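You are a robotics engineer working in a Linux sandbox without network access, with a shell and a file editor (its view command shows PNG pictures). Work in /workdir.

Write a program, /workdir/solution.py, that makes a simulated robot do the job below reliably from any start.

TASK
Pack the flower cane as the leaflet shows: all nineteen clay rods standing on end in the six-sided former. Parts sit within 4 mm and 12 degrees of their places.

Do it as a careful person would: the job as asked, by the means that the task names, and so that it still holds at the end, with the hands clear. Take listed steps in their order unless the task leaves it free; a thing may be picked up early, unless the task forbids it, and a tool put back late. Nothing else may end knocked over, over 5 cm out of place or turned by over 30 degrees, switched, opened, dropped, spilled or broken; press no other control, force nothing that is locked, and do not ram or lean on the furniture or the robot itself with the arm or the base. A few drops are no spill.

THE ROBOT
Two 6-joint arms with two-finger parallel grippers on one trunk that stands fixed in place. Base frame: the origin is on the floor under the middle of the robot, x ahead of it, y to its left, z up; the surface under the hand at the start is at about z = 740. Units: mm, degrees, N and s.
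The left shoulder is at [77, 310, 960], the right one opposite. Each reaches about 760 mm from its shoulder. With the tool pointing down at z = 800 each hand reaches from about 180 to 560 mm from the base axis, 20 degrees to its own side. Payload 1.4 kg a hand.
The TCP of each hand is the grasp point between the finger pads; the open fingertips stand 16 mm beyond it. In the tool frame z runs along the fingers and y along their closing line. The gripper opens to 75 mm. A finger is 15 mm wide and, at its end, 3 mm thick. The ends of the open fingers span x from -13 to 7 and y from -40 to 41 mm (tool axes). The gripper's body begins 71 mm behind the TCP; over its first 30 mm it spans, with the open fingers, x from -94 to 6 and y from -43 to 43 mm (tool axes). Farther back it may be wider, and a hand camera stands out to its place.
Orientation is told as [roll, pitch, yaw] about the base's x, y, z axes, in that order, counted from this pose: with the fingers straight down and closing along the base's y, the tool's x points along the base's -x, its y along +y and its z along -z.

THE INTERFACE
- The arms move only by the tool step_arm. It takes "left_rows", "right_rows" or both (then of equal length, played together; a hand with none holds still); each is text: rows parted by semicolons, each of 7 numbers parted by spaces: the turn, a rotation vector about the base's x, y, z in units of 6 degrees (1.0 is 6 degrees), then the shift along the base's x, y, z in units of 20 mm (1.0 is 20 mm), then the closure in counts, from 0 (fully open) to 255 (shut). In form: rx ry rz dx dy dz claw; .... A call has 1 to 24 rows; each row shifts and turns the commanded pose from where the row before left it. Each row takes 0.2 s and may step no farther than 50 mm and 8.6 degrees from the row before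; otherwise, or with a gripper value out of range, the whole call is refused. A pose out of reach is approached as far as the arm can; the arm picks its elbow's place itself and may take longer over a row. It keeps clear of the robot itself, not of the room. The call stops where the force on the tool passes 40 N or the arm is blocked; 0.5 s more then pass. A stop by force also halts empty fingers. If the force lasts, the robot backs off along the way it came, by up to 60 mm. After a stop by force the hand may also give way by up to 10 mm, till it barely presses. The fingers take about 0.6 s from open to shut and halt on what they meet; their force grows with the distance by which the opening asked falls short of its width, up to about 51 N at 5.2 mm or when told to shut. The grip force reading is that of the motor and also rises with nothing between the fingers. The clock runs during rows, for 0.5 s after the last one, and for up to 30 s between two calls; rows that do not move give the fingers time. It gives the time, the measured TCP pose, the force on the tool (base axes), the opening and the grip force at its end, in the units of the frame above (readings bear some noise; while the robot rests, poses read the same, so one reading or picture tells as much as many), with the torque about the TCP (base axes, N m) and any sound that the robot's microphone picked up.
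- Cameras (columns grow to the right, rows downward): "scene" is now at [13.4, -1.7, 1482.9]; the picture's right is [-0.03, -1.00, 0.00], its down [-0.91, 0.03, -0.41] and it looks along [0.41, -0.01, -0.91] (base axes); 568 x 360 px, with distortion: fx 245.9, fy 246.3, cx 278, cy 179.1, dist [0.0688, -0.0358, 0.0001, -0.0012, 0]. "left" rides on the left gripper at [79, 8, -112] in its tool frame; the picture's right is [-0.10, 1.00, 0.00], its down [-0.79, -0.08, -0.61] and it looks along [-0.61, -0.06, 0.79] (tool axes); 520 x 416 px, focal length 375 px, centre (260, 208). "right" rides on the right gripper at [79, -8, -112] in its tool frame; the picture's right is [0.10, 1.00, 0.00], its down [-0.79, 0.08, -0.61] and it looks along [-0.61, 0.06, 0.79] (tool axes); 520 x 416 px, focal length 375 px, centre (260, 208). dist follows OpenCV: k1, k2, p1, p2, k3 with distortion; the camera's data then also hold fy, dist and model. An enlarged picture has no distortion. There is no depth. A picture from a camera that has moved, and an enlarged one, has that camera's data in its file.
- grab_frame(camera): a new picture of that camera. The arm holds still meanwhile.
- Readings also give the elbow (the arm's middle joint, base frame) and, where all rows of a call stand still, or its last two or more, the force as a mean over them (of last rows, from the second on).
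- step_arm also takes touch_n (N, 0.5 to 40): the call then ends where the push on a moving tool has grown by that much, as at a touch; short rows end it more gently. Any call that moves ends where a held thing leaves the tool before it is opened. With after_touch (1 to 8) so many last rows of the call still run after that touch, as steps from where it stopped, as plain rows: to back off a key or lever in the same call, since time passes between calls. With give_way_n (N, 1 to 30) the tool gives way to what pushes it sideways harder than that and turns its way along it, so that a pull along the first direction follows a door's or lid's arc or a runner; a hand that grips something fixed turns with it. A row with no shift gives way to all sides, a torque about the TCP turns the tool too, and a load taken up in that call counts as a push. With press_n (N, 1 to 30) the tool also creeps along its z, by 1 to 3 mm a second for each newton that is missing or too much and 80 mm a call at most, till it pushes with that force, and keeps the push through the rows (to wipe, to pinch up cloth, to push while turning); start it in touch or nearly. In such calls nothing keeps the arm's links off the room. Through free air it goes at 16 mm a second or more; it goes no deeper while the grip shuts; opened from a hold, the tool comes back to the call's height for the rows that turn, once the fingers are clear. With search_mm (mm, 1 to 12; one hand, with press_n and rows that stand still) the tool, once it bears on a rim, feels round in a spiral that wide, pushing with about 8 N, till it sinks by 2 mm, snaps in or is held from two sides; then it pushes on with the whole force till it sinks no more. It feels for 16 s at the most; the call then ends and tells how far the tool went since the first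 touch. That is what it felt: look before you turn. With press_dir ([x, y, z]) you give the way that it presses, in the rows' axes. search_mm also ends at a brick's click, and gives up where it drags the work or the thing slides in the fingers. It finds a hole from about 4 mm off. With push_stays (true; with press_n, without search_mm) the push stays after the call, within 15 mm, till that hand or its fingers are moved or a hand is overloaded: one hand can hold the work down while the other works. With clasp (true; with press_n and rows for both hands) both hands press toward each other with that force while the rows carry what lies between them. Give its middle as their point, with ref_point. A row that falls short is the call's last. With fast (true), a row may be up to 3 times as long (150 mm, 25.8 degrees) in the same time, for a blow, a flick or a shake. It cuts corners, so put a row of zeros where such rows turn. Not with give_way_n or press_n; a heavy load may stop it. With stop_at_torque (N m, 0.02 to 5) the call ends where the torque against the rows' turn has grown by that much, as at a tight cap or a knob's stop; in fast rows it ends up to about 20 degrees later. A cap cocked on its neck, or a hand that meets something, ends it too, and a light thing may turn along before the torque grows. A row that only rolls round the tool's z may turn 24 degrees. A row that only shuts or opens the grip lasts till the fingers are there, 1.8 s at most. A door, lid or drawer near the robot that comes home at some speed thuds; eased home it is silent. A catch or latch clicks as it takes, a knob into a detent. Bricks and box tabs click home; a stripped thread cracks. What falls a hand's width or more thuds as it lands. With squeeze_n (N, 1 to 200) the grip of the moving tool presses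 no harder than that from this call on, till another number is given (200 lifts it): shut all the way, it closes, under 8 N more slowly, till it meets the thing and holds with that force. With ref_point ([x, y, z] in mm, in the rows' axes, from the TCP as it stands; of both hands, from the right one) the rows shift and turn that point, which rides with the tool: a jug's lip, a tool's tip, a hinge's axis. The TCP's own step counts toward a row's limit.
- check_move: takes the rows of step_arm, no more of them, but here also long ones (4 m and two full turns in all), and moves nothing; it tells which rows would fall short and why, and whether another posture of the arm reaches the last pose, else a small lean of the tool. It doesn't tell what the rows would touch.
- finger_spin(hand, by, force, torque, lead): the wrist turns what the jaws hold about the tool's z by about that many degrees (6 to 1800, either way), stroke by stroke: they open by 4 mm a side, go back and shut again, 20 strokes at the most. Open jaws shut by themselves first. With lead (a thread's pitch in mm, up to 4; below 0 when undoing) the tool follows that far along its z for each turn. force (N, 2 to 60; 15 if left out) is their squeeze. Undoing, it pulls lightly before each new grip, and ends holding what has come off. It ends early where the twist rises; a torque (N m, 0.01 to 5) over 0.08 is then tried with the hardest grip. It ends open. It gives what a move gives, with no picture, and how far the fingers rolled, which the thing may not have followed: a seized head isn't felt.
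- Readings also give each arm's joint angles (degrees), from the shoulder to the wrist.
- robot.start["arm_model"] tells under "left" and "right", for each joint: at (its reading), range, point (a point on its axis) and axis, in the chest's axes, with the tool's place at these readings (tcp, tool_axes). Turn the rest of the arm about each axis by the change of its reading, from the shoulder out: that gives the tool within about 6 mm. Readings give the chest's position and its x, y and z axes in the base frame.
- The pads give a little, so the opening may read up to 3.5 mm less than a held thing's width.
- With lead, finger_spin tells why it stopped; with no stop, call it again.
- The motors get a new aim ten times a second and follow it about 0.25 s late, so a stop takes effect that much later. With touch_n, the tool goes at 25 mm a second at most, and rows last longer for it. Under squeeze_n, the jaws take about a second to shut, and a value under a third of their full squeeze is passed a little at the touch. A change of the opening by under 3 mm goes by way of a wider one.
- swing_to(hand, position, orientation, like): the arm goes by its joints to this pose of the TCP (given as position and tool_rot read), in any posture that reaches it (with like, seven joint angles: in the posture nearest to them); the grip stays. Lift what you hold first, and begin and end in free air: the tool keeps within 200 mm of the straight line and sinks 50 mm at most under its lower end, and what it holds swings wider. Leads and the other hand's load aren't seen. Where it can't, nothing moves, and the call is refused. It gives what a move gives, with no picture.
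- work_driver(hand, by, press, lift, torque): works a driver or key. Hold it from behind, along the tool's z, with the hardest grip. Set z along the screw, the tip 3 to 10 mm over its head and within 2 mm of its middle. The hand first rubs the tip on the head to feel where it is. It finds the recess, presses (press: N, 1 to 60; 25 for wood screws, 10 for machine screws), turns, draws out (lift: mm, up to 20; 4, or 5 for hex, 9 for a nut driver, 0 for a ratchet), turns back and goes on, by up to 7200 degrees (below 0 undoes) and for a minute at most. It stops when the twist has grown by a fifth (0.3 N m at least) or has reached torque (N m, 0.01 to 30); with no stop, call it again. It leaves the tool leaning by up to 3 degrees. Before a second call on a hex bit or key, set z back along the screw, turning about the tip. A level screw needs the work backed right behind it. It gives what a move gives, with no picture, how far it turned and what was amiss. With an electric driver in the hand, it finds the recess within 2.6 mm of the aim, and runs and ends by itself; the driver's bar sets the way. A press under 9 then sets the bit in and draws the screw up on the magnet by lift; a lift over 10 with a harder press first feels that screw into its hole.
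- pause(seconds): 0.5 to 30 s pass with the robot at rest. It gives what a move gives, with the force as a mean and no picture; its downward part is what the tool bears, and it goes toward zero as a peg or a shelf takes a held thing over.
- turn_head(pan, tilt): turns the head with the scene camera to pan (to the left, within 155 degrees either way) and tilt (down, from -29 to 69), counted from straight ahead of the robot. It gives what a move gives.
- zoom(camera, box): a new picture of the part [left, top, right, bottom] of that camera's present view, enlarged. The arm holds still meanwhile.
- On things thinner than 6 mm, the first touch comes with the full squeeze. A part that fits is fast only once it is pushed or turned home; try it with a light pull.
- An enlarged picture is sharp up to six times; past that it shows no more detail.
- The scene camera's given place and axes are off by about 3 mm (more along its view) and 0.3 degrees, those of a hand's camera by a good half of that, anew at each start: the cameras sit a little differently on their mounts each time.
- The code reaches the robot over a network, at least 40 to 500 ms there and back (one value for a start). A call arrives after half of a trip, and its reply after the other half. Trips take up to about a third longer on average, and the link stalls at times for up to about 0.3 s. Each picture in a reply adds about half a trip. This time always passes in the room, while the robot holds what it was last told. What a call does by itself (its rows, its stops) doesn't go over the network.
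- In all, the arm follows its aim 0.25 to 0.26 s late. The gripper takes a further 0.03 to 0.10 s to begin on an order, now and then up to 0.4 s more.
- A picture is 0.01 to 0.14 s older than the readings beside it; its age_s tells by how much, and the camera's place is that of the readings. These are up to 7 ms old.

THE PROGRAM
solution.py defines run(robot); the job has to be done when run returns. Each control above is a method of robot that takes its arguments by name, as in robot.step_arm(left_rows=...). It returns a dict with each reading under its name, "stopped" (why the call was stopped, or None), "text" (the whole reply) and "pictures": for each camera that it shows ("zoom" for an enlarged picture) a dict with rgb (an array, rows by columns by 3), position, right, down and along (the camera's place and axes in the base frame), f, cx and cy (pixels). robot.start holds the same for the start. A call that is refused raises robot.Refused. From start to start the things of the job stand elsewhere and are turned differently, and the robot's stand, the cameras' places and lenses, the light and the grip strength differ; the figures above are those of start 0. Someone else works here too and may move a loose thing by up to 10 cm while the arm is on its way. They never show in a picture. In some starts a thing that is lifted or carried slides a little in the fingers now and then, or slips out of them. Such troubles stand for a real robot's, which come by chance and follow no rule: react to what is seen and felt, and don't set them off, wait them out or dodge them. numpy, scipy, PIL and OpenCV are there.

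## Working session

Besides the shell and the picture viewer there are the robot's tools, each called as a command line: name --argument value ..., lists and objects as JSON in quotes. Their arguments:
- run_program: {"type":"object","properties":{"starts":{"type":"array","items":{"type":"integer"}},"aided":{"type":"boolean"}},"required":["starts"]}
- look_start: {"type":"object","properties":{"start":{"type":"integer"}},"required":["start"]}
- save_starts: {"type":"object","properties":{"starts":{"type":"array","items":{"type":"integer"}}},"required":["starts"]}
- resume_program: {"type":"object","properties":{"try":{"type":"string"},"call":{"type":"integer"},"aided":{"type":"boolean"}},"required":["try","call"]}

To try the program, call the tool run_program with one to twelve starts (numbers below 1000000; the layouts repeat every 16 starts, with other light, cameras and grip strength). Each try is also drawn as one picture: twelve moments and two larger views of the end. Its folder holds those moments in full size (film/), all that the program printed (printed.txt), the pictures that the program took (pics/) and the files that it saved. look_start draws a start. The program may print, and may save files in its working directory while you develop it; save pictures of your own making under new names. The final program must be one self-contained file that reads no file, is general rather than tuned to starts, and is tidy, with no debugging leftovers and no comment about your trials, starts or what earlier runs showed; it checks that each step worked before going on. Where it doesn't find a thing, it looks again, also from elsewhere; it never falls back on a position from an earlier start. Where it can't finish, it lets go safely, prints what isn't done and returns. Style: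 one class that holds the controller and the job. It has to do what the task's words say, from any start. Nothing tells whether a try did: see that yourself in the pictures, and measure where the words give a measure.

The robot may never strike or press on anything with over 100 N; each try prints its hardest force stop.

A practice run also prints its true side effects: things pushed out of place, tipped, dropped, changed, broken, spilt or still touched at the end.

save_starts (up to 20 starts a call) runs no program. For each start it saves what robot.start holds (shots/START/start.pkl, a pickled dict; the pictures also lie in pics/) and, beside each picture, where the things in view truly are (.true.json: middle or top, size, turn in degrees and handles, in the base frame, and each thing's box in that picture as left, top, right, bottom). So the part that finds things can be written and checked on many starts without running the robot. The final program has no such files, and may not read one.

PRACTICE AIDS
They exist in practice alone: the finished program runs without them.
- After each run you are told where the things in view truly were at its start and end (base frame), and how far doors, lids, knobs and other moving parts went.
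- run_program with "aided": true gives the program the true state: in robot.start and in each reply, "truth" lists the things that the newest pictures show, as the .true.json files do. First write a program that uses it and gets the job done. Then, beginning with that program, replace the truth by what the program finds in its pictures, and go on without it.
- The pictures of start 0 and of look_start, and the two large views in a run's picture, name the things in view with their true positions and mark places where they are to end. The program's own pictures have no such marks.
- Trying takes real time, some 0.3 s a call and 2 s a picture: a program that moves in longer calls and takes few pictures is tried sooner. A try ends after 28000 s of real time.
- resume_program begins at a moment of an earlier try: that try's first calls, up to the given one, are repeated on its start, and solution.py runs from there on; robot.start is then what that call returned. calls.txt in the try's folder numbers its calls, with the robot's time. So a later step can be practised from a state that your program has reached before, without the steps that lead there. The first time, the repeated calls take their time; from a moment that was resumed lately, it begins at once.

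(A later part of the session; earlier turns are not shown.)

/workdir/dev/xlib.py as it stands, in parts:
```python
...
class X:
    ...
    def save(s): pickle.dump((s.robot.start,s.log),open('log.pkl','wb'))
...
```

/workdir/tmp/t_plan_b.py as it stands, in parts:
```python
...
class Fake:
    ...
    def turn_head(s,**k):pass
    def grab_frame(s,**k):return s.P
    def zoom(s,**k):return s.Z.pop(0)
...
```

View /workdir/tmp/a.png

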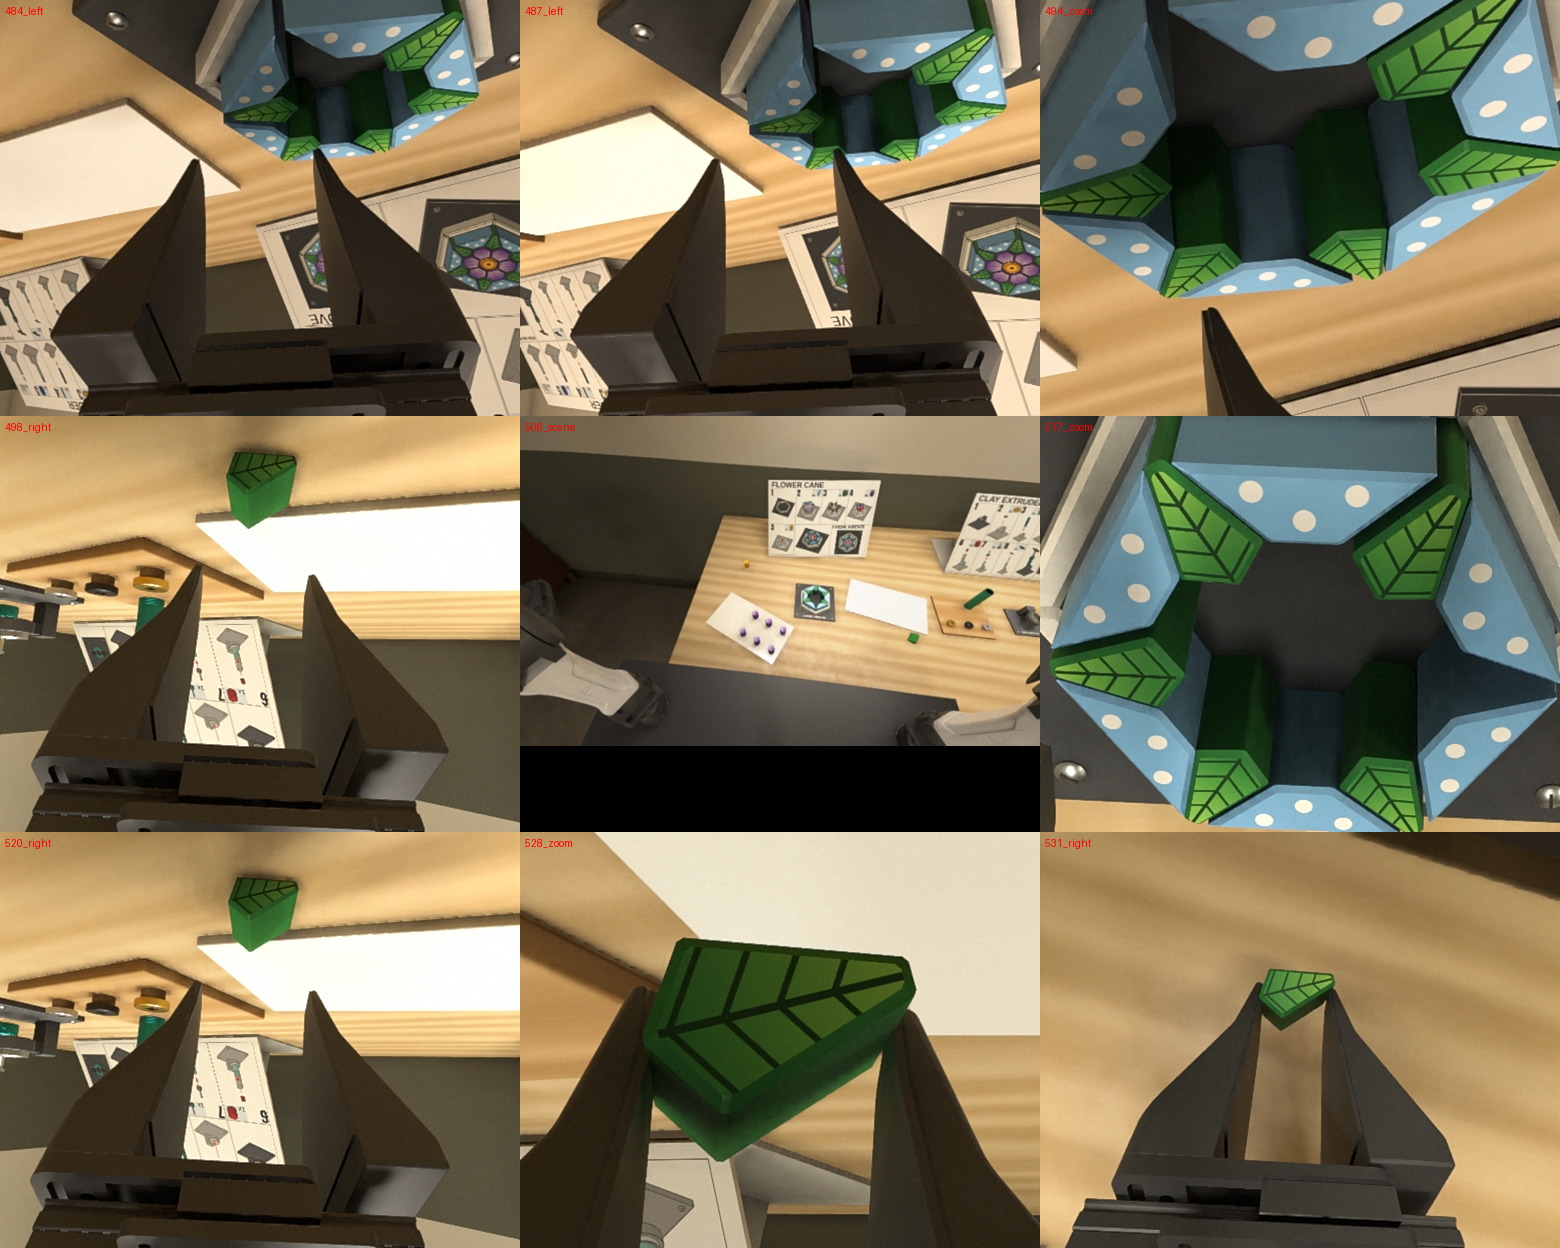

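```bash
cd /workdir; sed -n 1000,1560p solution.py
```

```text
SEATING = {"filler": (.6, 1.1, .65), "leaf": (1., 1.6, .9), "petal": (2., 2., 1.1), "centre": (0., 1.5, 1.5)}

# A packed rod is mended if it is farther inward, outward, aside or up than this, or more tilted or turned.
# Until the cane is whole, the rods have to leave room for those that follow.
FAULTS = {"filler": (1.5, 4, 5, 3, 7, 5), "leaf": (1.5, 4, 3.3, 3, 7, 6), "petal": (1, 4, 3, 3, 7, 7)}
LAST_FAULTS = (3.5, 3.5, 3.5, 3, 9, 11)

# How far outward of its place the fingers centre to pinch a rod, and their gap then: a petal is pinched
# together with the filler behind it.
PINCHES = {"filler": (.6, 14.4), "leaf": (1., 26.9), "petal": (8.7, 33.7)}


def raised(T, by):
    return shift(z=by) @ T


def make_aim(hand, frame, *bounds):
    """A pose for the hand, with bounds along and about the axes of a frame that rides with it."""
    return Record(hand=hand, frame=frame, bounds=np.array(bounds, float))


def make_rod(kind, T):
    """A rod at this pose. It is sure once a hand's camera has measured it there."""
    return Record(kind=kind, pose=right_way_up(T), sure=False)


class CanePacker:
    """Controls both arms and packs the cane. A step that goes wrong raises RuntimeError."""

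    def __init__(self, robot):
        self.robot = robot
        self.arms = [self.make_arm("left", 1), self.make_arm("right", -1)]
        self.former = None
        self.cards, self.clutter, self.spots, self.loose, self.misses = [], [], [], [], []
        self.setbacks = 0
        self.slots = [Record(kind=kind, place=place, rod=None, mends=0) for kind, place in slot_poses()]

    def make_arm(self, side, sign):
        start = self.robot.start
        arm = Record(side=side, sign=sign, shoulder=np.array([60., 300 * sign, 960]), claw=0, held=None, failures=[],
                     errors=USUAL_ERRORS.copy(), spread=np.diag(ERROR_SPREAD ** 2), lag=USUAL_LAG.copy(),
                     wound=np.zeros(6), gains=np.ones(3), parked=False, calibrated=False)
        self.read(arm, start)
        arm.command = arm.reading.copy()
        tips = forward(arm, arm.reading)[0] @ shift(*TCP_TO_TIPS)
        arm.camera = invert(tips) @ make_view(start["pictures"][side], arm.gains).pose
        return arm

    # ------------------------------------------------------------ moving

    @staticmethod
    def read(arm, reply):
        """Takes the joint angles from a reply, sharpened with its reading of the TCP."""
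        j, s = reply[arm.side + "_joint angles"], -arm.sign
        joints = np.array([s * j[0], j[1], j[3] - 90, j[4] - 90, s * (90 - j[5]), -s * j[6]])
        rotation = Rotation.from_euler("xyz", reply[arm.side + "_tool_rot"], degrees=True).as_matrix()
        told, reckoned = pose(rotation @ FINGERS_DOWN, reply[arm.side + "_position"]), forward(arm, joints)[0]
        weights = np.array([.5, .5, .5, 1, 1, 1])
        J = difference(forward(arm, joints + .01 * np.eye(6))[0], reckoned).T / .01 * weights[:, None]
        arm.reading = joints + np.linalg.solve(J.T @ J + np.eye(6), J.T @ (weights * difference(told, reckoned)))
        arm.gap = reply[arm.side + "_finger_gap"]

    def follow(self, arm, reply, commands):
        """Notes where the arm has got to. A link that wasn't driven stays, while its motor moves in the gear's play."""
        before, lead = arm.reading, commands - link_angles(arm)
        low, high = .8 * arm.lag[::-1] * loading(arm, before)
        self.read(arm, reply)
        arm.command = commands[-1]
        arm.wound = np.where(((lead > low) & (lead < high)).all(0),
                             np.clip(arm.wound + (arm.reading - before) / USUAL_ERRORS[WINDUP], -1, 1),
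                             np.tanh((arm.command - arm.reading) / GEAR_PLAY))
        self.forget(arm, difference(forward(arm, arm.reading)[0], forward(arm, before)[0]))

    def resync(self, arm):
        """Sets the commanded pose outright to where the arm rests, since rows only add to it and their sum drifts."""
        command = link_angles(arm) + arm.lag.mean(0)
        T = forward(arm, command)[0]
        angles = Rotation.from_matrix(T[:3, :3] @ FINGERS_DOWN).as_euler("xyz", degrees=True)
        try:
            reply = self.robot.swing_to(hand=arm.side, position=T[:3, 3].tolist(), orientation=angles.tolist())
            self.follow(arm, reply, command[None])
        except self.robot.Refused as refusal:
            print(f"The {arm.side} arm keeps its command: {refusal}")

    def send(self, arm, commands, **options):
        """Plays joint commands as rows of step_arm."""
        path = [arm.command]
        for command in commands:
            step = difference(forward(arm, command)[0], forward(arm, path[-1])[0])
            count = 1 + int(max(np.linalg.norm(step[:3]) / 44, np.linalg.norm(step[3:]) / 7.8))
            path += list(np.linspace(path[-1], command, count + 1)[1:])
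        for first in range(0, len(path) - 1, 24):
            batch = np.array(path[first:first + 25])
            tools = forward(arm, batch)[0]
            steps = difference(tools[1:], tools[:-1])
            rows = ";".join(" ".join(f"{v:.5f}" for v in (*step[3:] / 6, *step[:3] / 20)) + f" {arm.claw}"
                            for step in steps)
            reply = self.robot.step_arm(**{arm.side + "_rows": rows}, **options)
            self.follow(arm, reply, batch[1:])
            arm.parked = False
            if reply["stopped"] or np.abs(arm.command - arm.reading).max() > 6:
                arm.command = arm.reading.copy()
                self.resync(arm)
                raise RuntimeError(f"the {arm.side} arm stopped: {reply['stopped'] or 'it fell short'}")

    @staticmethod
    def forget(arm, step):
        """What was learnt about one posture fades as the hand leaves it."""
        keep = np.ones(len(arm.errors))
        keep[NEARBY] = math.exp(-.01 - np.linalg.norm(step[:3]) / 300 - np.linalg.norm(step[3:]) / 50)
        arm.errors = arm.errors * keep
        arm.spread = arm.spread * np.outer(keep, keep) + np.diag((1 - keep ** 2) * ERROR_SPREAD ** 2)

    @staticmethod
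    def route(arm, waypoints, stride):
        """Link angles, one set a row, from where the arm is through the waypoints."""
        path = [link_angles(arm)]
        for goal in waypoints:
            tools = forward(arm, np.linspace(path[-1], goal, 9))[0]
            steps = difference(tools[1:], tools[:-1])
            size = max(np.linalg.norm(steps[:, :3], axis=1).max() / stride,
                       np.linalg.norm(steps[:, 3:], axis=1).max() / 6.5)
            path += list(np.linspace(path[-1], goal, math.ceil(8 * size) + 2)[1:])

    def move(self, arm, waypoints, stride=34., free=True):
        """Goes through link angles. Each joint is commanded ahead of its goal by its lag, which is learnt
        anew where the arm is free of contact. At the end the lead is eased, so that nothing creeps on."""
        path = self.route(arm, waypoints, stride)
        path = np.vstack([path[:-1], path[-2] + np.outer((.45, .8, 1), path[-1] - path[-2])])
        load = loading(arm, path[-1])
        lag = arm.lag * load
        way, run, leads = np.zeros(6), np.zeros(6), []
        for step in np.diff(path, axis=0):
            run = np.where(step * run < -1e-6, step, run + step)
            way = np.where(np.abs(step) > 1e-3, np.sign(step), way)
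            leads.append(np.select([way > 0, way < 0], lag, lag.mean(0)))
        last = path[-1] + leads[-1]
        eased = last - np.r_[0, np.full(5, .6)] * (leads[-1] - lag.mean(0))
        commands = np.vstack([path[0] + .85 * leads[0], path[1:] + leads, last, last, last, eased])
        self.send(arm, np.clip(commands, JOINT_LIMITS[0] + .3, JOINT_LIMITS[1] - .3))
        if free:
            arm.lag += .15 * (path[-1] - link_angles(arm)) / load * [run > LEAST_STEP, run < -LEAST_STEP]
            arm.lag = USUAL_LAG * np.clip(arm.lag / USUAL_LAG, .1, 2.4)

    def reach(self, arm, *goals, **options):
        """Moves the hand through these poses."""
        goals = np.array(goals)
        if inverse(arm, tool_pose(arm, goals))[1].min() < 5:
            raise RuntimeError(f"the {arm.side} arm can't reach there")
        self.move(arm, links_for(arm, goals), **options)

    @staticmethod
    def miss(arm, aim):
        """How far the hand is from an aim, as shares of its bounds."""
        here = hand_pose(arm) @ invert(aim.hand) @ aim.frame
        return both(aim.frame[:3, :3]).T @ difference(aim.frame, here) / aim.bounds

    def glide(self, arm, aim, free=True):
        """A short, exact move by the joints that work in the arm's plane, by the others, or by all. Joints stick
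        on short steps, so the hand first rocks a little about the aim's frame to give them a run-up."""
        links, exact = link_angles(arm), links_for(arm, aim.hand)
        frames = hand_pose(arm, exact + np.vstack([np.zeros(6), .01 * np.eye(6)])) @ invert(aim.hand) @ aim.frame
        rates, scale = difference(frames[1:], frames[0]).T / .01, both(aim.frame[:3, :3]).T / aim.bounds[:, None]
        error = scale @ (difference(aim.frame, frames[0]) + rates @ (exact - links))
        plane, choices = both(spin(2, links[0])), []
        for group in (IN_PLANE, 1 - IN_PLANE, np.ones(6)):
            step = np.linalg.lstsq(scale @ rates * group, error, rcond=None)[0]
            scatter = scale @ plane * np.array([.75, .55, .9, .15, .15, .15]) * group[[1, 0, 1, 0, 1, 0]]
            choices.append((((error - scale @ rates @ step) ** 2).sum() + (scatter ** 2).sum(), group, step))
        _, group, step = min(choices, key=lambda c: c[0])
        rocks = np.array(list(itertools.product((0, -1.4, 1.4), (0, -.5, .5, -1, 1), (0, -1.2, 1.2))))
        backs = np.linalg.solve(rates, plane[:, 3:] @ rocks.T).T * group
        short = np.maximum(1.4 - np.abs(step - backs) / LEAST_STEP, 0) * group
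        back = backs[(short @ [1, 1, 1.5, 1, 1, .3] + .15 * np.linalg.norm(rocks, axis=1)).argmin()]
        self.move(arm, [links + back] * 2 * int(back.any()) + [links + step], stride=6, free=free)

    def settle(self, arm, aim, tries, free=True):
        """Corrects the hand's pose until it is within the aim's bounds."""
        for _ in range(tries):
            if np.abs(self.miss(arm, aim)).max() > 1:
                self.glide(arm, aim, free)

    def jaws(self, arm, gap):
        """Opens the fingers to this gap, or shuts them gently at 0, with the arm at ease."""
        self.send(arm, [link_angles(arm) + (arm.lag * loading(arm, arm.reading)).mean(0)])
        arm.claw = int(np.clip(round(255 * (1 - gap / 75)), 0, 255))
        self.send(arm, np.tile(arm.command, (3, 1)), squeeze_n=SQUEEZE)

    def obstacles(self, without=None):
        """Points on everything that stands on the table."""
        rods = [carry(rod.pose, RODS[rod.kind].skin) for rod in self.rods() if rod is not without]
        former = np.zeros((0, 3)) if self.former is None else carry(self.former, FORMER.skin)
        return np.vstack([*self.clutter, *rods, former])

    def travel(self, arm, goal, gap=None):
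        """Takes the hand, with what it holds, to a pose by the lowest way that is clear."""
        for other in self.arms:
            if other is not arm:
                self.park(other)
        self.cross(arm, goal, gap)

    def cross(self, arm, goal, gap=None):
        if gap is not None:
            arm.claw = int(np.clip(round(255 * (1 - gap / 75)), 0, 255))
        solids, points = hand_solids(arm, max(arm.gap, gap or 0)), self.obstacles()
        if arm.held:
            solids.append((carry(arm.held.pose, RODS[arm.held.kind].corners), 0))
        ends, end, found = np.array([hand_pose(arm), goal]), links_for(arm, goal), []
        inward = unit((arm.shoulder - ends[:, :3, 3]) * [1, 1, 0])
        at_ends = clearance(solids, ends, points, TILE_Z)
        for rise, pull in ((0, 0), (20, 0), (40, 10), (70, 30), (40, 70), (110, 70), (90, 140), (160, 160)):
            vias = pose(None, rise * UP + pull * inward) @ ends
            usable = np.isfinite(strain(arm, vias)) & (rise > 0)
            waypoints = [*links_for(arm, vias)[usable], end]
            poses = hand_pose(arm, self.route(arm, waypoints, 20))
            need = np.minimum(at_ends[:, None] - 2 + .3 * apart(ends[:, None], poses), 16).min(0)
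            found.append(((clearance(solids, poses, points, TILE_Z) - need).min(), waypoints))
            if found[-1][0] >= 0:
                break
        self.move(arm, max(found, key=lambda f: f[0])[1])

    def park(self, arm):
        if not arm.parked:
            self.cross(arm, level_pose(40 * arm.sign, 0, (170, 520 * arm.sign, 985)))
            arm.parked = True

    def withdraw(self):
        for arm in self.arms:
            self.park(arm)

    # ------------------------------------------------------------ seeing

    def rods(self):
        return self.loose + [slot.rod for slot in self.packed()]

    def packed(self):
        return [slot for slot in self.slots if slot.rod]

    def stock(self, kind):
        return [rod for rod in self.loose if rod.kind == kind]

    def in_former(self, rod):
        return apart(rod.pose, self.former) < WALL_OUTER + 10

    def empty_slot(self, kind):
        return next(slot for slot in self.slots if slot.kind == kind and not slot.rod)

    def missing(self, kind):
        """How many rods of a kind are known neither in the former nor on the table."""
        return sum(slot.kind == kind and not slot.rod for slot in self.slots) - len(self.stock(kind))

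    def look(self, arm, around=None):
        """A picture from the hand, enlarged round these points of the base frame if any are given."""
        camera = hand_pose(arm) @ arm.camera
        if around is None:
            picture = self.robot.grab_frame(camera=arm.side)["pictures"][arm.side]
        else:
            wide = make_view(self.robot.start["pictures"][arm.side], arm.gains)
            spots = np.clip(pixels(wide, carry(invert(camera), around)), 0, wide.size)
            half = wide.size * np.clip((np.ptp(spots, axis=0) / wide.size).max(), .28, .95) / 2
            middle = np.clip((spots.min(0) + spots.max(0)) / 2, half, wide.size - half)
            frame = np.r_[middle - half, middle + half].astype(int).tolist()
            picture = self.robot.zoom(camera=arm.side, box=frame)["pictures"]["zoom"]
        view = make_view(picture, arm.gains)
        view.pose = camera
        for corners in finger_corners(arm.gap) + BODY[:1]:
            block(view, carry(invert(arm.camera), corners))
        return view

    @staticmethod
    def learn(arm, view, seen, truth, information):
        """Updates the arm's errors from a thing that was seen at one pose and truly is at another."""
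        relative, before = invert(hand_pose(arm)) @ seen, arm.errors
        noise = np.linalg.inv(information) + np.linalg.inv(firmness(.12, .06))
        for _ in range(3):
            seen = hand_pose(arm) @ relative
            J = sensitivity(arm, seen)
            K = arm.spread @ J.T @ np.linalg.inv(J @ arm.spread @ J.T + noise)
< truncated lines 280-308 >
..., self.former)
        self.loose = []
        cane = carry(self.former, prism(regular(56, 6), 10, 2 * HALF))
        for kind in KINDS:
            found = [(fit - .25 * sum(miss.kind == kind and apart(miss.pose, T) < 15 for miss in self.misses), T)
                     for view in parts if self.missing(kind) > 0
                     for fit, T in spot_rods(view, kind, paint(self.decoys(view), shows(view, cane)))]
            for fit, T in sorted(found, key=lambda f: -f[0]):
                if fit > .3 and self.missing(kind) > 0 and all(apart(T, rod.pose) > 14 for rod in self.stock(kind)):
                    self.loose.append(make_rod(kind, T))

    def decoys(self, view):
        """Where things show in a picture that have the colours of clay but aren't: the leaflets and the extruder."""
        mask = np.zeros_like(view.covered)
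        for thing in self.clutter:
            points = carry(invert(view.pose), thing)
            if (points[:, 2] > 60).any():
                paint(mask, pixels(view, points[points[:, 2] > 60]))
        return mask

    def face(self, arm, target, yaw):
        """Turns the hand's camera on a point, from the side that the yaw gives. Tells whether there was room."""
        bearing = math.degrees(math.atan2(*(target - arm.shoulder)[1::-1]))
        tilts, ranges = (a.ravel() for a in np.meshgrid(np.arange(-10, 46, 5), np.arange(240, 540, 15)))
        poses = level_pose(bearing + yaw, tilts, target)
        poses[:, :3, 3] -= poses[:, :3, :3] @ arm.camera[:3, 3] + (poses[:, :3, :3] @ [-.4, 0, .92]) * ranges[:, None]
        cost = strain(arm, poses) + ranges / 40 + ((tilts - 15) / 20) ** 2
        cost[clearance(hand_solids(arm, 75), poses, self.obstacles(), TILE_Z) < 25] = np.inf
        if np.isfinite(cost.min()):
            self.travel(arm, poses[cost.argmin()], 75)
        return np.isfinite(cost.min())

    def calibrate(self, arm):
        """Learns where the fingertips are in the hand's picture, and the arm's errors from views of the former."""
        self.travel(arm, level_pose(-25 * arm.sign, 0, (290, 170 * arm.sign, 880)), 75)
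        arm.gains = arm.gains * colour_gains(self.look(arm))
        for step in range(4):
            view = self.look(arm)
            view.blockers, fingers, hand = [], fingers_shape(arm.gap), hand_pose(arm)
            fit = track(view, fingers, hand, firmness(4, .15), (9, 6, 4, 3, 2, 2))
            if fit.support > .7 - .03 * self.setbacks:
                arm.camera = invert(pose(hand[:3, :3], fit.pose[:3, 3])) @ view.pose
                break
            self.cross(arm, level_pose(-25 * arm.sign, 0, (250 + 40 * step, 40 * step * arm.sign, 880)))
        else:
            raise RuntimeError(f"the {arm.side} fingertips can't be made out")
        seen = 0
        for yaw in (0, 55, -55, 25, -25):
            if seen < 3 and self.face(arm, self.former[:3, 3], yaw):
                seen += self.sight_former(arm, self.look(arm))
        if not seen:
            raise RuntimeError(f"the {arm.side} hand doesn't find the former")
        arm.calibrated = True

    def sight_former(self, arm, view):
        """Fixes the hand's pose from the former and the rods in it. Tells whether they were made out."""
        packed = [slot.rod for slot in self.packed() if slot.rod.sure]
        thing = joined([(FORMER, np.eye(4))] + [(RODS[rod.kind], invert(self.former) @ rod.pose) for rod in packed])
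        others = [planes @ invert(rod.pose) for rod in self.rods() for planes in RODS[rod.kind].solids
                  if apart(rod.pose, self.former) < 170 and all(rod is not other for other in packed)]
        spread = doubt(arm, self.former)
        prior = np.linalg.inv(6 * spread + np.linalg.inv(firmness(1, .3)))
        scale = view.focal[0] / np.linalg.norm(view.pose[:3, 3] - self.former[:3, 3])
        reach = 3 * scale * math.sqrt(np.trace(spread[:3, :3]))
        fits = []
        for attempt in range(3):
            if attempt == 0 and reach > 8:
                continue
            start = lock_on(view, thing, self.former, round(min(reach + 10, 60) * attempt)) if attempt else self.former
            fits.append(track(view, thing, start, prior, (7, 5, 3, 2, 2), others, self.former))
            if fits[-1].support > .6:
                break
        fit = max(fits, key=lambda f: f.support)
        if fit.support < .4 or fit.count < 35:
            return False
        self.learn(arm, view, fit.pose, self.former, fit.information + prior)
        return True

    def solids_near(self, T, without=None):
        solids = [planes @ invert(self.former) for planes in FORMER.solids] if apart(T, self.former) < 130 else []
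        return solids + [planes @ invert(rod.pose) for rod in self.rods()
                         if rod is not without and apart(rod.pose, T) < 90 for planes in RODS[rod.kind].solids]

    def sight_rod(self, arm, rod):
        """Measures a loose rod with the hand's camera."""
        view, T, others = self.look(arm), rod.pose, self.solids_near(rod.pose, rod)
        reach = min(7 + 2.5 * math.sqrt(np.trace(doubt(arm, T)[:2, :2])), 26)
        guesses = [T] if rod.sure else rest_poses(rod.kind, *T[:2, 3], heights(rod.kind, T)[0], not stands(T))
        fits = fit_resting(view, rod.kind, guesses, reach, others)[:1]
        if not fits or fits[0].support < .65:
            fit = fit_askew(view, self.unknown_clay(view, rod.kind, rod), rod.kind, [T[:3, 3]], reach, others)
            if fit.support > max([.5] + [level.support + .15 for level in fits]) and apart(fit.pose, T) < reach + 10:
                fits = [fit]
        if not fits or not convincing(fits[0]):
            self.misses.append(rod)
            raise RuntimeError(f"the {rod.kind} rod isn't where it was")
        rod.pose = right_way_up(pale_inward(view, rod.kind, fits[0].pose, T))
        if not rod.sure:
            rod.pose = self.learn(arm, view, rod.pose, pose(rod.pose[:3, :3], T[:3, 3]), firmness([3, 3, 3], 50))
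        rod.sure = True

    def unknown_clay(self, view, kind, without=None):
        """The clay of one kind in a picture, less that of the known rods and of the decoys."""
        known = self.decoys(view)
        for rod in self.stock(kind) + [slot.rod for slot in self.packed() if slot.kind == kind and slot.rod.sure]:
            corners = carry(invert(view.pose) @ rod.pose, RODS[kind].corners * (1.05 if rod.sure else 1.35))
            if rod is not without and corners[:, 2].min() > 40:
                paint(known, pixels(view, corners))
        evidence = clay_patch(view, kind)
        return np.where(known, np.minimum(evidence, 0), evidence)

    def sight_held(self, arm, firm):
        """Measures how the rod sits in the fingers. Tells whether it was made out."""
        rod, hand = arm.held, hand_pose(arm)
        body, T = RODS[rod.kind], hand @ rod.pose
        view, others = self.look(arm, carry(T, 1.35 * body.corners)), self.solids_near(T)
        axes = both(hand[:3, :3])
        prior = axes @ firmness([4, 1, 4], [1.5, 8, 2.5 if firm else 6]) @ axes.T
        fits = [] if firm else [track(view, body, T, prior, (12, 8, 5, 3, 2), others)]
        for swings, twists in (((0,), (0,)),
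                               (range(-40, 41, 8), range(-30, 31, 15)),
                               (range(-40, 41, 16), range(0, 360, 15))):
            if any(fit.support > .7 for fit in fits):
                break
            guesses = [hand @ pose(spin(1, a)) @ rod.pose @ pose(spin(2, b)) for a in swings for b in twists]
            for _, _, guess in match_outlines(view, clay_patch(view, rod.kind), rod.kind, guesses, 9)[:4]:
                fits.append(track(view, body, guess, prior, (12, 8, 5, 3, 2), others, pose(guess[:3, :3], T[:3, 3])))
        fit = max(fits, key=lambda f: f.support)
        if fit.support > .45:
            rod.pose = invert(hand) @ pale_inward(view, rod.kind, fit.pose, T)
        return fit.support > .45

    def check_held(self, arm, view):
        """Measures the held rod anew if a picture doesn't show it where it sat."""
        rod = arm.held
        if arm.gap < EMPTY_GAP:
            raise RuntimeError(f"the {rod.kind} rod has slipped out")
        T = hand_pose(arm) @ rod.pose
        fit = track(view, RODS[rod.kind], T, firmness(1.5, 2), (5, 3, 2), self.solids_near(T))
        seen, expected = (shows(view, carry(P, RODS[rod.kind].corners)) for P in (fit.pose, T))
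        step = np.linalg.norm(seen - expected, axis=1).max()
        if fit.support < .45 or step > 2.5:
            self.sight_held(arm, False)

    def sight_all(self, arm):
        """Fixes the poses of the hand over the former, and of the rod if it holds one."""
        view = self.look(arm)
        if arm.held:
            self.check_held(arm, view)
            block(view, carry(invert(arm.camera) @ arm.held.pose, RODS[arm.held.kind].corners))
        if not self.sight_former(arm, view):
            raise RuntimeError("the former can't be made out")

    def inspect(self, arm, slots):
        """Measures the rods in these slots from where the hand is. Gives the slots whose rods weren't made out."""
        view = self.look(arm, carry(self.former, prism(regular(50, 6), 15, 2 * HALF)))
        if not self.sight_former(arm, view):
            return slots
        unseen = []
        for slot in sorted(slots, key=lambda slot: slot.rod.sure):
            rod, place = slot.rod, self.former @ slot.place
            fit = fit_packed(view, slot.kind, rod.pose, place, self.solids_near(rod.pose, rod))
            if convincing(fit):
                T = fit.pose if tilt_of(fit.pose) > 7 else pose(spin(2, heading(fit.pose)), fit.pose[:3, 3])
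                rod.pose = T if heights(slot.kind, T)[0] > FLOOR_Z + 3 else grounded(view, slot.kind, T, FLOOR_Z)
            else:
                unseen.append(slot)
            rod.sure = convincing(fit) or (rod.sure and fit.visible < 40)
        return unseen

    def viewpoints(self):
        """Arms and yaws from which the former can be looked at, the arm that is out first."""
        arms = sorted(self.arms, key=lambda arm: (arm.parked, -arm.sign * self.former[1, 3]))
        yaws = np.roll((0, 60, -60, 30, -30), -self.setbacks)
        return [(arm, yaw) for arm in arms for yaw in yaws[:2]]

    def review(self, slots):
        """Looks at the rods in these slots from several sides, until each has been made out."""
        for arm, yaw in self.viewpoints():
            if slots and self.face(arm, self.former[:3, 3] + 20 * UP, yaw):
                slots = self.inspect(arm, slots)
        for slot in slots:
            slot.rod.sure = False

    def lost(self, kind):
        return self.missing(kind) + sum(slot.kind == kind and not slot.rod.sure for slot in self.packed())

    def search(self, kinds, views):
        """Looks with the hands' cameras, from each (arm, target, yaw) in turn, until no rod of these kinds is lost."""
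        for arm, target, yaw in views:
            if any(self.lost(kind) > 0 for kind in kinds) and self.face(arm, target, yaw):
                view = self.look(arm)
                if np.linalg.norm(target[:2] - self.former[:2, 3]) < 60:
                    self.sight_former(arm, view)
                for kind in kinds:
                    for pixel in blobs_of(self.unknown_clay(view, kind), 150)[:4]:
                        if self.lost(kind) > 0:
                            self.sight_stray(arm, kind, [on_level(view, pixel, z) for z in (TILE_Z + 12, FLOOR_Z + 40)])

    def search_former(self, kinds):
        self.search(sorted(kinds, key=KINDS.index), [(arm, self.former[:3, 3], yaw) for arm, yaw in self.viewpoints()])

    def search_table(self, kind):
        """Sweeps the table for a rod that the head's camera hasn't found. A vain sweep weighs as several setbacks."""
        self.search([kind], [(self.arms[y < 0], np.array([x, y, TILE_Z]), 30 * (self.setbacks % 3 - 1))
                             for y in range(540, -541, -180) for x in (300, 450, 600)])
        self.misses = []
        self.setbacks += 7 * (not self.stock(kind))

    def sight_stray(self, arm, kind, places):
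        """Looks closely at clay that no known rod accounts for. A rod that stands near a slot counts as in it."""
        view = self.look(arm, places[0] + box(-50 * np.ones(3), 50 * np.ones(3)))
        slots = [slot for slot in self.slots if slot.kind == kind and not (slot.rod and slot.rod.sure)]
        others = [planes @ invert(self.former) for planes in FORMER.solids]
        others += [planes @ invert(rod.pose) for rod in self.rods() if rod.sure for planes in RODS[rod.kind].solids]
        fit = fit_askew(view, self.unknown_clay(view, kind), kind, places, 16, others)
        rod = make_rod(kind, pale_inward(view, kind, fit.pose, fit.pose))
        silhouette = paint(np.zeros_like(view.covered), shows(view, carry(rod.pose, RODS[kind].corners)))
        in_sight = (silhouette & view.covered).sum() < .4 * silhouette.sum()
        resting_on_something = TABLE_Z - 9 < heights(kind, rod.pose)[0] < FLOOR_Z + 6 + 2 * HALF * self.in_former(rod)
        if not (convincing(fit) and in_sight and resting_on_something and overlap(kind, rod.pose, others) < 3.5):
            return
        for other in self.stock(kind) + [slot.rod for slot in self.packed() if slot.rod.sure]:
            if np.linalg.norm(other.pose[:3, 3] - rod.pose[:3, 3]) < (13 if other.sure else 20):
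                if not other.sure and fit.support > .75:
                    other.pose = rod.pose
                return
        for slot in slots:
            step = difference(rod.pose, self.former @ slot.place)
            if np.linalg.norm(step[:3]) < 11 and tilt_of(rod.pose) < 35 and (kind == "centre" or abs(step[5]) < 30):
                slot.rod, rod.sure = rod, True
                return
        self.loose.append(rod)
        if self.missing(kind) < 0:
            min((slot for slot in slots if slot.rod), key=lambda slot: apart(slot.rod.pose, rod.pose)).rod = None

    # ------------------------------------------------------------ planning

    def open_slots(self):
        """The slots that may be filled next. Petals go round the ring, so that only the last is tight."""
        empty = [slot for slot in self.slots if not slot.rod]
        empty = [slot for slot in empty if slot.kind == empty[0].kind]
        placed = [slot.place for slot in self.slots if slot.rod and slot.kind == "petal"]
        if empty and empty[0].kind == "petal" and placed:
            return [slot for slot in empty if any(apart(slot.place, other) < 25 for other in placed)]
        return empty

    def room_for(self, arm, poses, gap, without, ground):
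        """The room that the hand has at these poses."""
        points = self.obstacles(without)
        near = points[np.linalg.norm(points[:, None, :2] - poses[:, :2, 3], axis=2).min(1) < 260]
        return clearance(hand_solids(arm, gap), poses, near, ground)

    @staticmethod
```

```bash
cd /workdir; cp solution.py tmp/solution_final_030.py; cmp solution.py runs/030_start1004/solution.py && echo same; sed -n 1560,1800p solution.py
```

```text
same
    @staticmethod
    def wariness(arm, poses):
        """Poses like those at which a step went wrong cost more."""
        return sum(3 * ((apart(poses, failed) < 25) & (np.linalg.norm(difference(poses, failed)[:, 3:], axis=1) < 25))
                   for failed in arm.failures)

    def grip_costs(self, arm, poses, widths, play, without, ground, costs):
        """Adds the cost of tight room to the costs of hand poses."""
        costs = costs + self.wariness(arm, poses)
        for width in np.unique(widths.round()):
            k = np.flatnonzero(np.isfinite(costs) & (widths.round() == width))
            if len(k):
                room = np.minimum(self.room_for(arm, poses[k], width, without, ground),
                                  self.room_for(arm, poses[k], width + play, without, ground))
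                costs[k] += np.where(room > 1, (np.maximum(5 - room, 0) / 3) ** 2, np.inf)
        return costs

    def pick_costs(self, arm, rod, grips, play):
        poses = rod.pose @ grips.poses
        costs = np.maximum(strain(arm, poses), strain(arm, raised(poses, 45))) + grips.costs + .5 * lean_cost(poses)
        return self.grip_costs(arm, poses, grips.widths, play, rod, heights(rod.kind, rod.pose)[0], costs)

    def slot_costs(self, arm, slot, grips):
        """For each grip: the cost of filling the slot with it, the rod's pose there, and how far it falls. Only
        fillers leave the fingers room to go down. The others slide the last way between their neighbours, which
        should keep them from tipping along the pads."""
        turns = np.arange(0, 360, 15) if slot.kind == "centre" else np.zeros(1)
        places = self.former @ slot.place @ pose(spin(2, turns))
        poses = places[:, None] @ grips.poses
        costs = np.maximum(strain(arm, raised(poses, 5)), strain(arm, raised(poses, 50))) + lean_cost(poses)
        best, each = costs.argmin(0), np.arange(len(grips.poses))
        poses, costs, drops = poses[best, each], costs[best, each] + grips.costs, np.ones(len(best))
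        if slot.kind != "filler":
            drops = grip_depths(grips) + 1.8
            others = [(s.kind, s.place) for s in self.slots if s.rod]
            along = 3 * unit(np.cross(grips.poses[:, :3, 1], UP))[:, :2]
            costs += 9 * (np.maximum(*(room_around(slot.kind, slot.place, others, a) for a in (along, -along))) > -.3)
        poses[:, 2, 3] += drops + 2
        return self.grip_costs(arm, poses, grips.widths, TIGHT_PLAY, None, FLOOR_Z, costs), places[best], drops

    def stages(self, rod, slot):
        """Frames on the table at which a rod can be put down on the way to its slot, and the ways it can rest in
        them, each with the cost of what is then left to do and the leans at which it may be let go. A lying rod
        may be laid where it is easier to stand up. A filler needs its wings up for that, and from its broad side
        it gets there in two rolls."""
        others = [other.pose for other in self.loose if other is not rod]
        spots = [s for s in self.spots if all(np.linalg.norm(s[:2] - T[:2, 3]) > 45 for T in others)]
        frames = np.array([pose(spin(2, yaw), s) for s in spots for yaw in range(0, 360, 30)]).reshape(-1, 4, 4)
        upright = shift(z=HALF)
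        grips = grips_on(make_rod(rod.kind, upright))
        left = 30 + np.abs(frames[:, 1, 3] - self.former[1, 3]) / 20
        for arm in self.arms:
            costs = self.slot_costs(arm, slot, grips)[0]
            k = np.argsort(costs)[:40]
            poses = frames[:, None] @ upright @ grips.poses[k]
            left = np.minimum(left, (strain(arm, poses) + .5 * lean_cost(poses) + costs[k]).min(1))
        leans = (0,) if stands(rod.pose) else (0, -4, 4, -8, 8)
        rests = [(upright, left, leans), (upright @ END_OVER_END, left, leans)]
        if stands(rod.pose) or not spots:
            return frames, rests
        side = min(RODS[rod.kind].rests, key=lambda a: rod.pose[2, :3] @ spin(2, a)[:, 0])
        more = self.leaning_costs(rod, frames, 0) + left.min() + 2 * STAGING_COST
        if rod.kind != "filler":
            return frames, rests + [(resting(rod.kind, side), more, (0,))]
        rests.append((resting("filler", 180), more, (0, -12, 12)))
        if side == 0:
            rests += [(resting("filler", slant), np.full(len(frames), more.min() + STAGING_COST), (-55, -45, 45, 55))
                      for slant in RODS["filler"].rests[2:]]
            rolling = self.leaning_costs(rod, frames, 90) + more.min() + 4 * STAGING_COST
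            rests.append((resting("filler", 0), rolling, (0,)))
        return frames, rests

    def leaning_costs(self, rod, frames, yaw):
        """What it costs to take the rod in each frame with a hand that leans far toward this yaw or away from it."""
        best = np.full(len(frames), np.inf)
        for arm, turn in itertools.product(self.arms, (yaw, yaw + 180)):
            poses = frames @ level_pose(turn, 42, (0, 0, 6))
            costs = strain(arm, poses)
            costs[np.argsort(costs)[120:]] = np.inf
            best = np.minimum(best, self.grip_costs(arm, poses, np.full(len(poses), 30), JAW_PLAY, rod, TABLE_Z, costs))
        return best

    def best_staging(self, arm, rod, grips, costs, frames, rests):
        """The cheapest way to put a rod down: its cost, the grip's index, and the rod's poses when it is let go
        and at rest."""
        options = [(np.inf, None, None, None)]
        low_parts = np.vstack([corners for corners, extra in hand_solids(arm, 30) if extra == 5])
        toll = (STAGING_COST + apart(frames, rod.pose) / 400
                + sum(4 * (apart(frames, other.pose) < 65) for other in self.loose if other is not rod))
        ways = [(rest, left, lean, 1.8 * (lean / max(1, *leans)) ** 2) for rest, left, leans in rests for lean in leans]
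        for rest, left, lean, risk in ways:
            hands = rest @ grips.poses @ pose(spin(1, lean))
            hands[:, 2, 3] -= carry(hands @ invert(grips.poses), RODS[rod.kind].corners)[..., 2].min(1)
            usable = ((carry(hands, low_parts)[..., 2].min(1) > 13)
                      & (hands[:, 2, 2] < -.5) & (np.abs(hands[:, 2, 1]) < .3))
            k = np.argsort(np.where(usable, costs, np.inf))[:80]
            k = k[usable[k] & np.isfinite(costs[k])]
            if len(k) and len(frames):
                poses = frames[:, None] @ hands[k]
                total = strain(arm, poses) + .3 * lean_cost(poses) + costs[k] + (left + toll)[:, None] + risk
                i, j = np.unravel_index(np.argsort(total, axis=None)[:150], total.shape)
                total = self.grip_costs(arm, poses[i, j], grips.widths[k[j]], JAW_PLAY, rod, TABLE_Z, total[i, j])
                i, j = i[total.argmin()], j[total.argmin()]
                options.append((total.min(), k[j], poses[i, j] @ invert(grips.poses[k[j]]), frames[i] @ rest))
        return min(options, key=lambda option: option[0])

    def plan(self, slot, rods, hand=None, play=JAW_PLAY):
        """The cheapest way to bring one of the rods nearer to the slot, or None. Grips near the given hand pose
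        come first. Only where they have no room do the fingers open less."""
        plans, picks = [], []
        upright = grips_on(make_rod(slot.kind, np.eye(4)))
        for arm in self.arms:
            there = self.slot_costs(arm, slot, upright)[0]
            for rod in rods:
                grips = grips_on(rod)
                costs = self.pick_costs(arm, rod, grips, play) + .5 * arm.parked
                if hand is not None:
                    turns = np.linalg.norm(difference(rod.pose @ grips.poses, hand)[:, 3:], axis=1)
                    costs += np.minimum(turns / 12, 2.5) + 2 * arm.parked
                picks.append((arm, rod, grips, costs))
                if stands(rod.pose):
                    plans.append(((costs + there).min(), arm, rod, grips, (costs + there).argmin(), True))
        if min((p[0] for p in plans), default=np.inf) > STAGING_COST + 1.5:
            for arm, rod, grips, costs in sorted(picks, key=lambda p: p[3].min())[:3]:
                cost, k, _, _ = self.best_staging(arm, rod, grips, costs, *self.stages(rod, slot))
                plans.append((cost, arm, rod, grips, k, False))
        if not any(np.isfinite(p[0]) for p in plans):
            return self.plan(slot, rods, hand, TIGHT_PLAY) if play > TIGHT_PLAY else None
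        cost, arm, rod, grips, k, direct = min(plans, key=lambda p: p[0])
        width = grips.widths[k]
        return Record(arm=arm, rod=rod, grip=grips.poses[k], width=width, gap=width + play, direct=direct)

    def plan_removal(self, slot):
        """The plan for the rod in this slot, as if it were a loose one."""
        self.unpack(slot)
        plan = self.plan(slot, self.loose[-1:])
        slot.rod = self.loose.pop()
        return plan

    def next_slot(self):
        """The hardest of the open slots, since each rod that is placed leaves less room; but first one for a rod
        that has fallen into the former out of its turn."""
        slots = self.open_slots()
        for rod in self.loose:
            if self.in_former(rod) and rod.kind != slots[0].kind:
                return self.empty_slot(rod.kind)
        grips = grips_on(make_rod(slots[0].kind, np.eye(4)))
        return max(slots, key=lambda slot: min(self.slot_costs(arm, slot, grips)[0].min() for arm in self.arms))

    def way_in(self, slot, place):
        """Where the rod goes down with the most room, how much room that is, and where it is then pushed to."""
        back = invert(self.former)
        others = [(s.kind, back @ s.rod.pose) for s in self.slots if s.rod and apart(s.rod.pose, place) < 60]
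        offsets = np.stack(np.meshgrid(np.arange(-7, 3.1, .2), np.arange(-5, 5.1, .2)), -1).reshape(-1, 2)
        room = room_around(slot.kind, back @ place, others, offsets)
        k = (np.minimum(room, 2.4) - .12 * np.linalg.norm(offsets, axis=1)).argmax()
        seat = offsets[k] if slot.kind == "centre" else (SEATING[slot.kind][0], offsets[k, 1] * (room[k] < 1.2))
        return place @ shift(*offsets[k]), room[k], place @ shift(*seat)

    def offset(self, slot):
        """A packed rod's shift outward, aside and up from its place, its tilt, and its turn."""
        T = invert(self.former @ slot.place) @ slot.rod.pose
        return *T[:3, 3], tilt_of(T), heading(T) * (slot.kind != "centre")

    def fault(self, slot):
        """How badly a packed rod sits, as a share of what is put up with."""
        outward, *rest = self.offset(slot)
        limits = LAST_FAULTS if self.slots[-1].rod else FAULTS[slot.kind]
        return (np.r_[-outward, outward, np.abs(rest)] / limits).max()

    def best_touch(self, poses, costs, tests):
        """The cheapest of these hand poses in the former, with its cost and the arm. Each test is a gap, a rise
        and a rod to leave out, at which the hand needs room."""
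        options = []
        for arm in self.arms:
            total = (costs + np.maximum(strain(arm, poses), strain(arm, raised(poses, 32))) + .5 * lean_cost(poses)
                     + self.wariness(arm, poses) + arm.parked)
            k = np.argsort(total)[:250]
            room = np.min([self.room_for(arm, raised(poses[k], rise), gap, rod, FLOOR_Z)
                           for gap, rise, rod in tests], 0)
            total = total[k] + np.where(room > -1.5, np.maximum(2 - room, 0) ** 2, np.inf)
            options.append((total.min(), arm, poses[k[total.argmin()]]))
        return min(options, key=lambda option: option[0])

    def plan_pinch(self, slot):
        """The cost, the arm, the hand's pose and the opening for closing the fingers across a packed rod."""
        middle, width = PINCHES[slot.kind]
        frame = self.former @ slot.place @ shift(middle)
        inmost = carry(invert(frame) @ slot.rod.pose, RODS[slot.kind].corners)[:, 0].min()
        gap = min(max(-2 * inmost, width) + 6, 75)
        grips = grips_on(make_rod("leaf", np.eye(4))).poses
        grips = grips[np.abs(grips[:, 0, 1]) > .99]
        moves = list(itertools.product((0, -2.5, 2.5), (1, 3, 4.5)))
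        poses = np.vstack([frame @ shift(0, aside, rise) @ grips for aside, rise in moves])
        costs = np.repeat([.1 * abs(aside) + .3 * rise for aside, rise in moves], len(grips))
        return *self.best_touch(poses, costs, [(gap, 0, None), (width + 3, 0, slot.rod)]), gap

    def plan_tamp(self, slot):
        """The same for pressing a packed rod down with the shut fingertips."""
        poses = raised(self.former @ slot.place, 6) @ grips_on(make_rod("centre", np.eye(4))).poses
        return *self.best_touch(poses, np.zeros(len(poses)), [(0, 6, slot.rod)]), 0

    # ------------------------------------------------------------ handling

    def take(self, slot, plan):
        """Looks at the planned rod from above and picks it up; across a lying one, the fingertips go down till
        they touch. Gives the plan that was followed, or None if the rod turns out to leave the fingers no room."""
        rod = plan.rod
        for _ in range(5):
            arm, goal = plan.arm, rod.pose @ plan.grip
            above = max(heights(rod.kind, rod.pose)[1], TILE_Z + 2 * HALF - 12) - carry(goal, FINGER[0])[:, 2].min()
            self.travel(arm, raised(goal, above + 10 + 2 * math.sqrt(doubt(arm, goal)[2, 2])), plan.gap)
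            self.sight_rod(arm, rod)
            plan = self.plan(slot, [rod], hand_pose(arm))
            if not plan:
                return None
            goal = rod.pose @ plan.grip
            step = difference(goal, hand_pose(arm))
            in_line = np.linalg.norm(step[:2]) < 12 and np.linalg.norm(step[3:]) < 14
            if plan.arm is arm and in_line and abs(arm.gap - plan.gap) < 3:
                break
        else:
            raise RuntimeError(f"the {rod.kind} rod can't be approached")
        above = max(heights(rod.kind, rod.pose)[1], TILE_Z + 2 * HALF - 12) - carry(goal, FINGER[0])[:, 2].min()
        level = pose(spin(2, math.degrees(math.atan2(-goal[0, 1], goal[1, 1]))), goal[:3, 3])
        self.resync(arm)
        self.settle(arm, make_aim(raised(goal, above + 5), raised(level, above + 5), 2.5, 1.5, 4, 1.5, 2, 1.5), 3)
        if stands(rod.pose) or abs(plan.grip[2, 1]) > .3:
            self.settle(arm, make_aim(goal, level, 1.6, 1.3, 1.1, 1.2, 2, 1.5), 4)
        else:
            self.settle(arm, make_aim(raised(goal, 6), raised(level, 6), 1.6, 1.6, 2, 1, 2, 1.5), 3, False)
            self.glide(arm, make_aim(raised(goal, -3.5), level, 1.6, 1.6, 1, 1, 2, 1.5), False)
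        seat = invert(hand_pose(arm)) @ rod.pose
        self.jaws(arm, 0)
        if not plan.width - 6 < arm.gap < plan.width + 4:
            raise RuntimeError(f"the fingers didn't close on the {rod.kind} rod")
        self.loose = [other for other in self.loose if other is not rod]
        planned = invert(plan.grip)
        planned[[0, 2], 3] = seat[[0, 2], 3]
        arm.held = Record(kind=rod.kind, pose=planned, source=rod)
        self.reach(arm, raised(goal, 20), raised(goal, 45), stride=15)
```

```bash
cd /workdir; cat > solution.py <<'E'
def run(robot):
    print(robot.start["text"])
    for k, v in robot.start.items():
        if k not in ("text", "pictures", "arm_model", "truth"):
            print(k, v)
    robot.grab_frame(camera="right")
    robot.turn_head(pan=-40, tilt=62)
    robot.grab_frame(camera="scene")
    robot.zoom(camera="scene", box=[170, 90, 400, 240])
E
```

```text
(no output)
```

resume_program --try "030_start1004" --call 450

```text
start 1004: the program ran to its end; ended at 987 s after 4 calls; force stops 1, the hardest at 40 N; side effects: none; picture: runs/031_start1004/film.png
truly, at the start (base frame, mm): petal rod middle [258.0, 41.0, 763.0], turned -123.0 degrees; petal rod middle [282.0, 92.0, 763.0], turned -126.0 degrees; petal rod middle [306.0, 144.0, 763.0], turned -125.0 degrees; petal rod middle [326.0, 9.0, 763.0], turned -106.0 degrees; petal rod middle [350.0, 61.0, 763.0], turned -123.0 degrees; petal rod middle [374.0, 112.0, 763.0], turned -118.0 degrees; leaf rod middle [331.0, 197.0, 763.0], turned -126.0 degrees; leaf rod middle [399.0, 166.0, 763.0], turned -117.0 degrees; leaf rod middle [356.0, 251.0, 763.0], turned -127.0 degrees; leaf rod middle [431.0, -411.0, 763.0], turned -93.0 degrees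; leaf rod middle [504.0, -428.0, 763.0], turned -105.0 degrees; leaf rod middle [361.0, -432.0, 746.0], turned 58.0 degrees; filler rod middle [470.0, -242.0, 763.0], turned -115.0 degrees; filler rod middle [457.0, -298.0, 763.0], turned -98.0 degrees; filler rod middle [444.0, -353.0, 763.0], turned -111.0 degrees; filler rod middle [548.0, -261.0, 763.0], turned -107.0 degrees
truly, at the end (base frame, mm): petal rod middle [258.0, 41.0, 763.0], turned -123.0 degrees; petal rod middle [282.0, 92.0, 763.0], turned -126.0 degrees; petal rod middle [306.0, 144.0, 763.0], turned -125.0 degrees; petal rod middle [326.0, 9.0, 763.0], turned -106.0 degrees; petal rod middle [350.0, 61.0, 763.0], turned -123.0 degrees; petal rod middle [374.0, 112.0, 763.0], turned -118.0 degrees; leaf rod middle [446.0, -67.0, 765.0], turned 120.0 degrees; leaf rod middle [484.0, -133.0, 765.0], turned -60.0 degrees; leaf rod middle [445.0, -131.0, 765.0], turned -119.0 degrees; leaf rod middle [484.0, -68.0, 765.0], turned 60.0 degrees; leaf rod middle [502.0, -99.0, 765.0], turned 0.0 degrees; leaf rod middle [361.0, -432.0, 746.0], turned 58.0 degrees; filler rod middle [465.0, -62.0, 765.0], turned 90.0 degrees; filler rod middle [497.0, -120.0, 765.0], turned -30.0 degrees; filler rod middle [498.0, -81.0, 765.0], turned 30.0 degrees; filler rod middle [431.0, -118.0, 765.0], turned -150.0 degrees
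time: 984.7
left_position: [165.1, 521.8, 1000.2]
left_tool_rot: [-0.2, -0.9, 40.9]
left_force: [0.0, 0.2, 0.1]
left_ft_torque: [-0.01, 0.02, 0.0]
left_finger_gap: 35.2
left_grasp_force: 0.1
left_joint angles: [-61.4, 2.4, 0.0, 97.4, 79.4, 89.5, -20.5]
left_elbow: [75.0, 327.1, 1224.2]
right_position: [352.9, -422.4, 747.4]
right_tool_rot: [-1.9, -41.2, -32.9]
right_force: [-0.9, 0.4, -0.8]
right_ft_torque: [-0.01, 0.0, 0.03]
right_finger_gap: 41.2
right_grasp_force: 0.0
right_joint angles: [-18.2, 24.1, 0.0, 153.9, -38.0, 101.4, 11.2]
right_elbow: [181.9, -340.0, 1201.1]
right joints allow a turn about the tool's z of: [110.0, -130.0]
chest position: [0.1, 0.1, 960.1]
chest axes: [[1.0, 0.0, 0.0], [0.0, 1.0, 0.0], [0.0, 0.0, 1.0]]
head pan, tilt: [0.1, 57.0]
stops so far: 1, the hardest at 40 N
stopped in row 8 (right hand): the force on the tool passed its limit at 40 N (the readings are from after the stop); the commanded pose is now the measured one
stopped stopped in row 8 (right hand): the force on the tool passed its limit at 40 N (the readings are from after the stop); the commanded pose is now the measured one
time 984.7
left_position [165.1, 521.8, 1000.2]
left_tool_rot [-0.2, -0.9, 40.9]
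left_force [0.0, 0.2, 0.1]
left_ft_torque [-0.01, 0.02, 0.0]
left_finger_gap 35.2
left_grasp_force 0.1
left_joint angles [-61.4, 2.4, 0.0, 97.4, 79.4, 89.5, -20.5]
left_elbow [75.0, 327.1, 1224.2]
right_position [352.9, -422.4, 747.4]
right_tool_rot [-1.9, -41.2, -32.9]
right_force [-0.9, 0.4, -0.8]
right_ft_torque [-0.01, 0.0, 0.03]
right_finger_gap 41.2
right_grasp_force 0.0
right_joint angles [-18.2, 24.1, 0.0, 153.9, -38.0, 101.4, 11.2]
right_elbow [181.9, -340.0, 1201.1]
right joints allow a turn about the tool's z of [110.0, -130.0]
chest position [0.1, 0.1, 960.1]
chest axes [[1.0, 0.0, 0.0], [0.0, 1.0, 0.0], [0.0, 0.0, 1.0]]
head pan, tilt [0.1, 57.0]
stops so far 1, the hardest at 40 N
stopped in row 8 (right hand) the force on the tool passed its limit at 40 N (the readings are from after the stop); the commanded pose is now the measured one
```

```bash
cd /workdir; cp tmp/solution_final_030.py solution.py; ls runs/031_start1004/pics | tail -12; python - <<'E'
from PIL import Image
import glob
fs=sorted(glob.glob('runs/031_start1004/pics/*.png'))
print(fs[-6:])
fs=[f for f in fs if 'zoom' in f][-1:]+[f for f in fs if 'right' in f][-1:]
ims=[Image.open(f).convert('RGB') for f in fs]
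ims=[i.resize((int(i.width*600/i.height),600),Image.LANCZOS) for i in ims]
im=Image.new('RGB',(sum(i.width for i in ims),600)); x=0
for i in ims: im.paste(i,(x,0)); x+=i.width
im.save('tmp/a.png')
E
```

```text
505_right.json
505_right.png
507_scene.json
507_scene.png
508_zoom.json
508_zoom.png
['runs/031_start1004/pics/505_right.png', 'runs/031_start1004/pics/507_scene.png', 'runs/031_start1004/pics/508_zoom.png']
```

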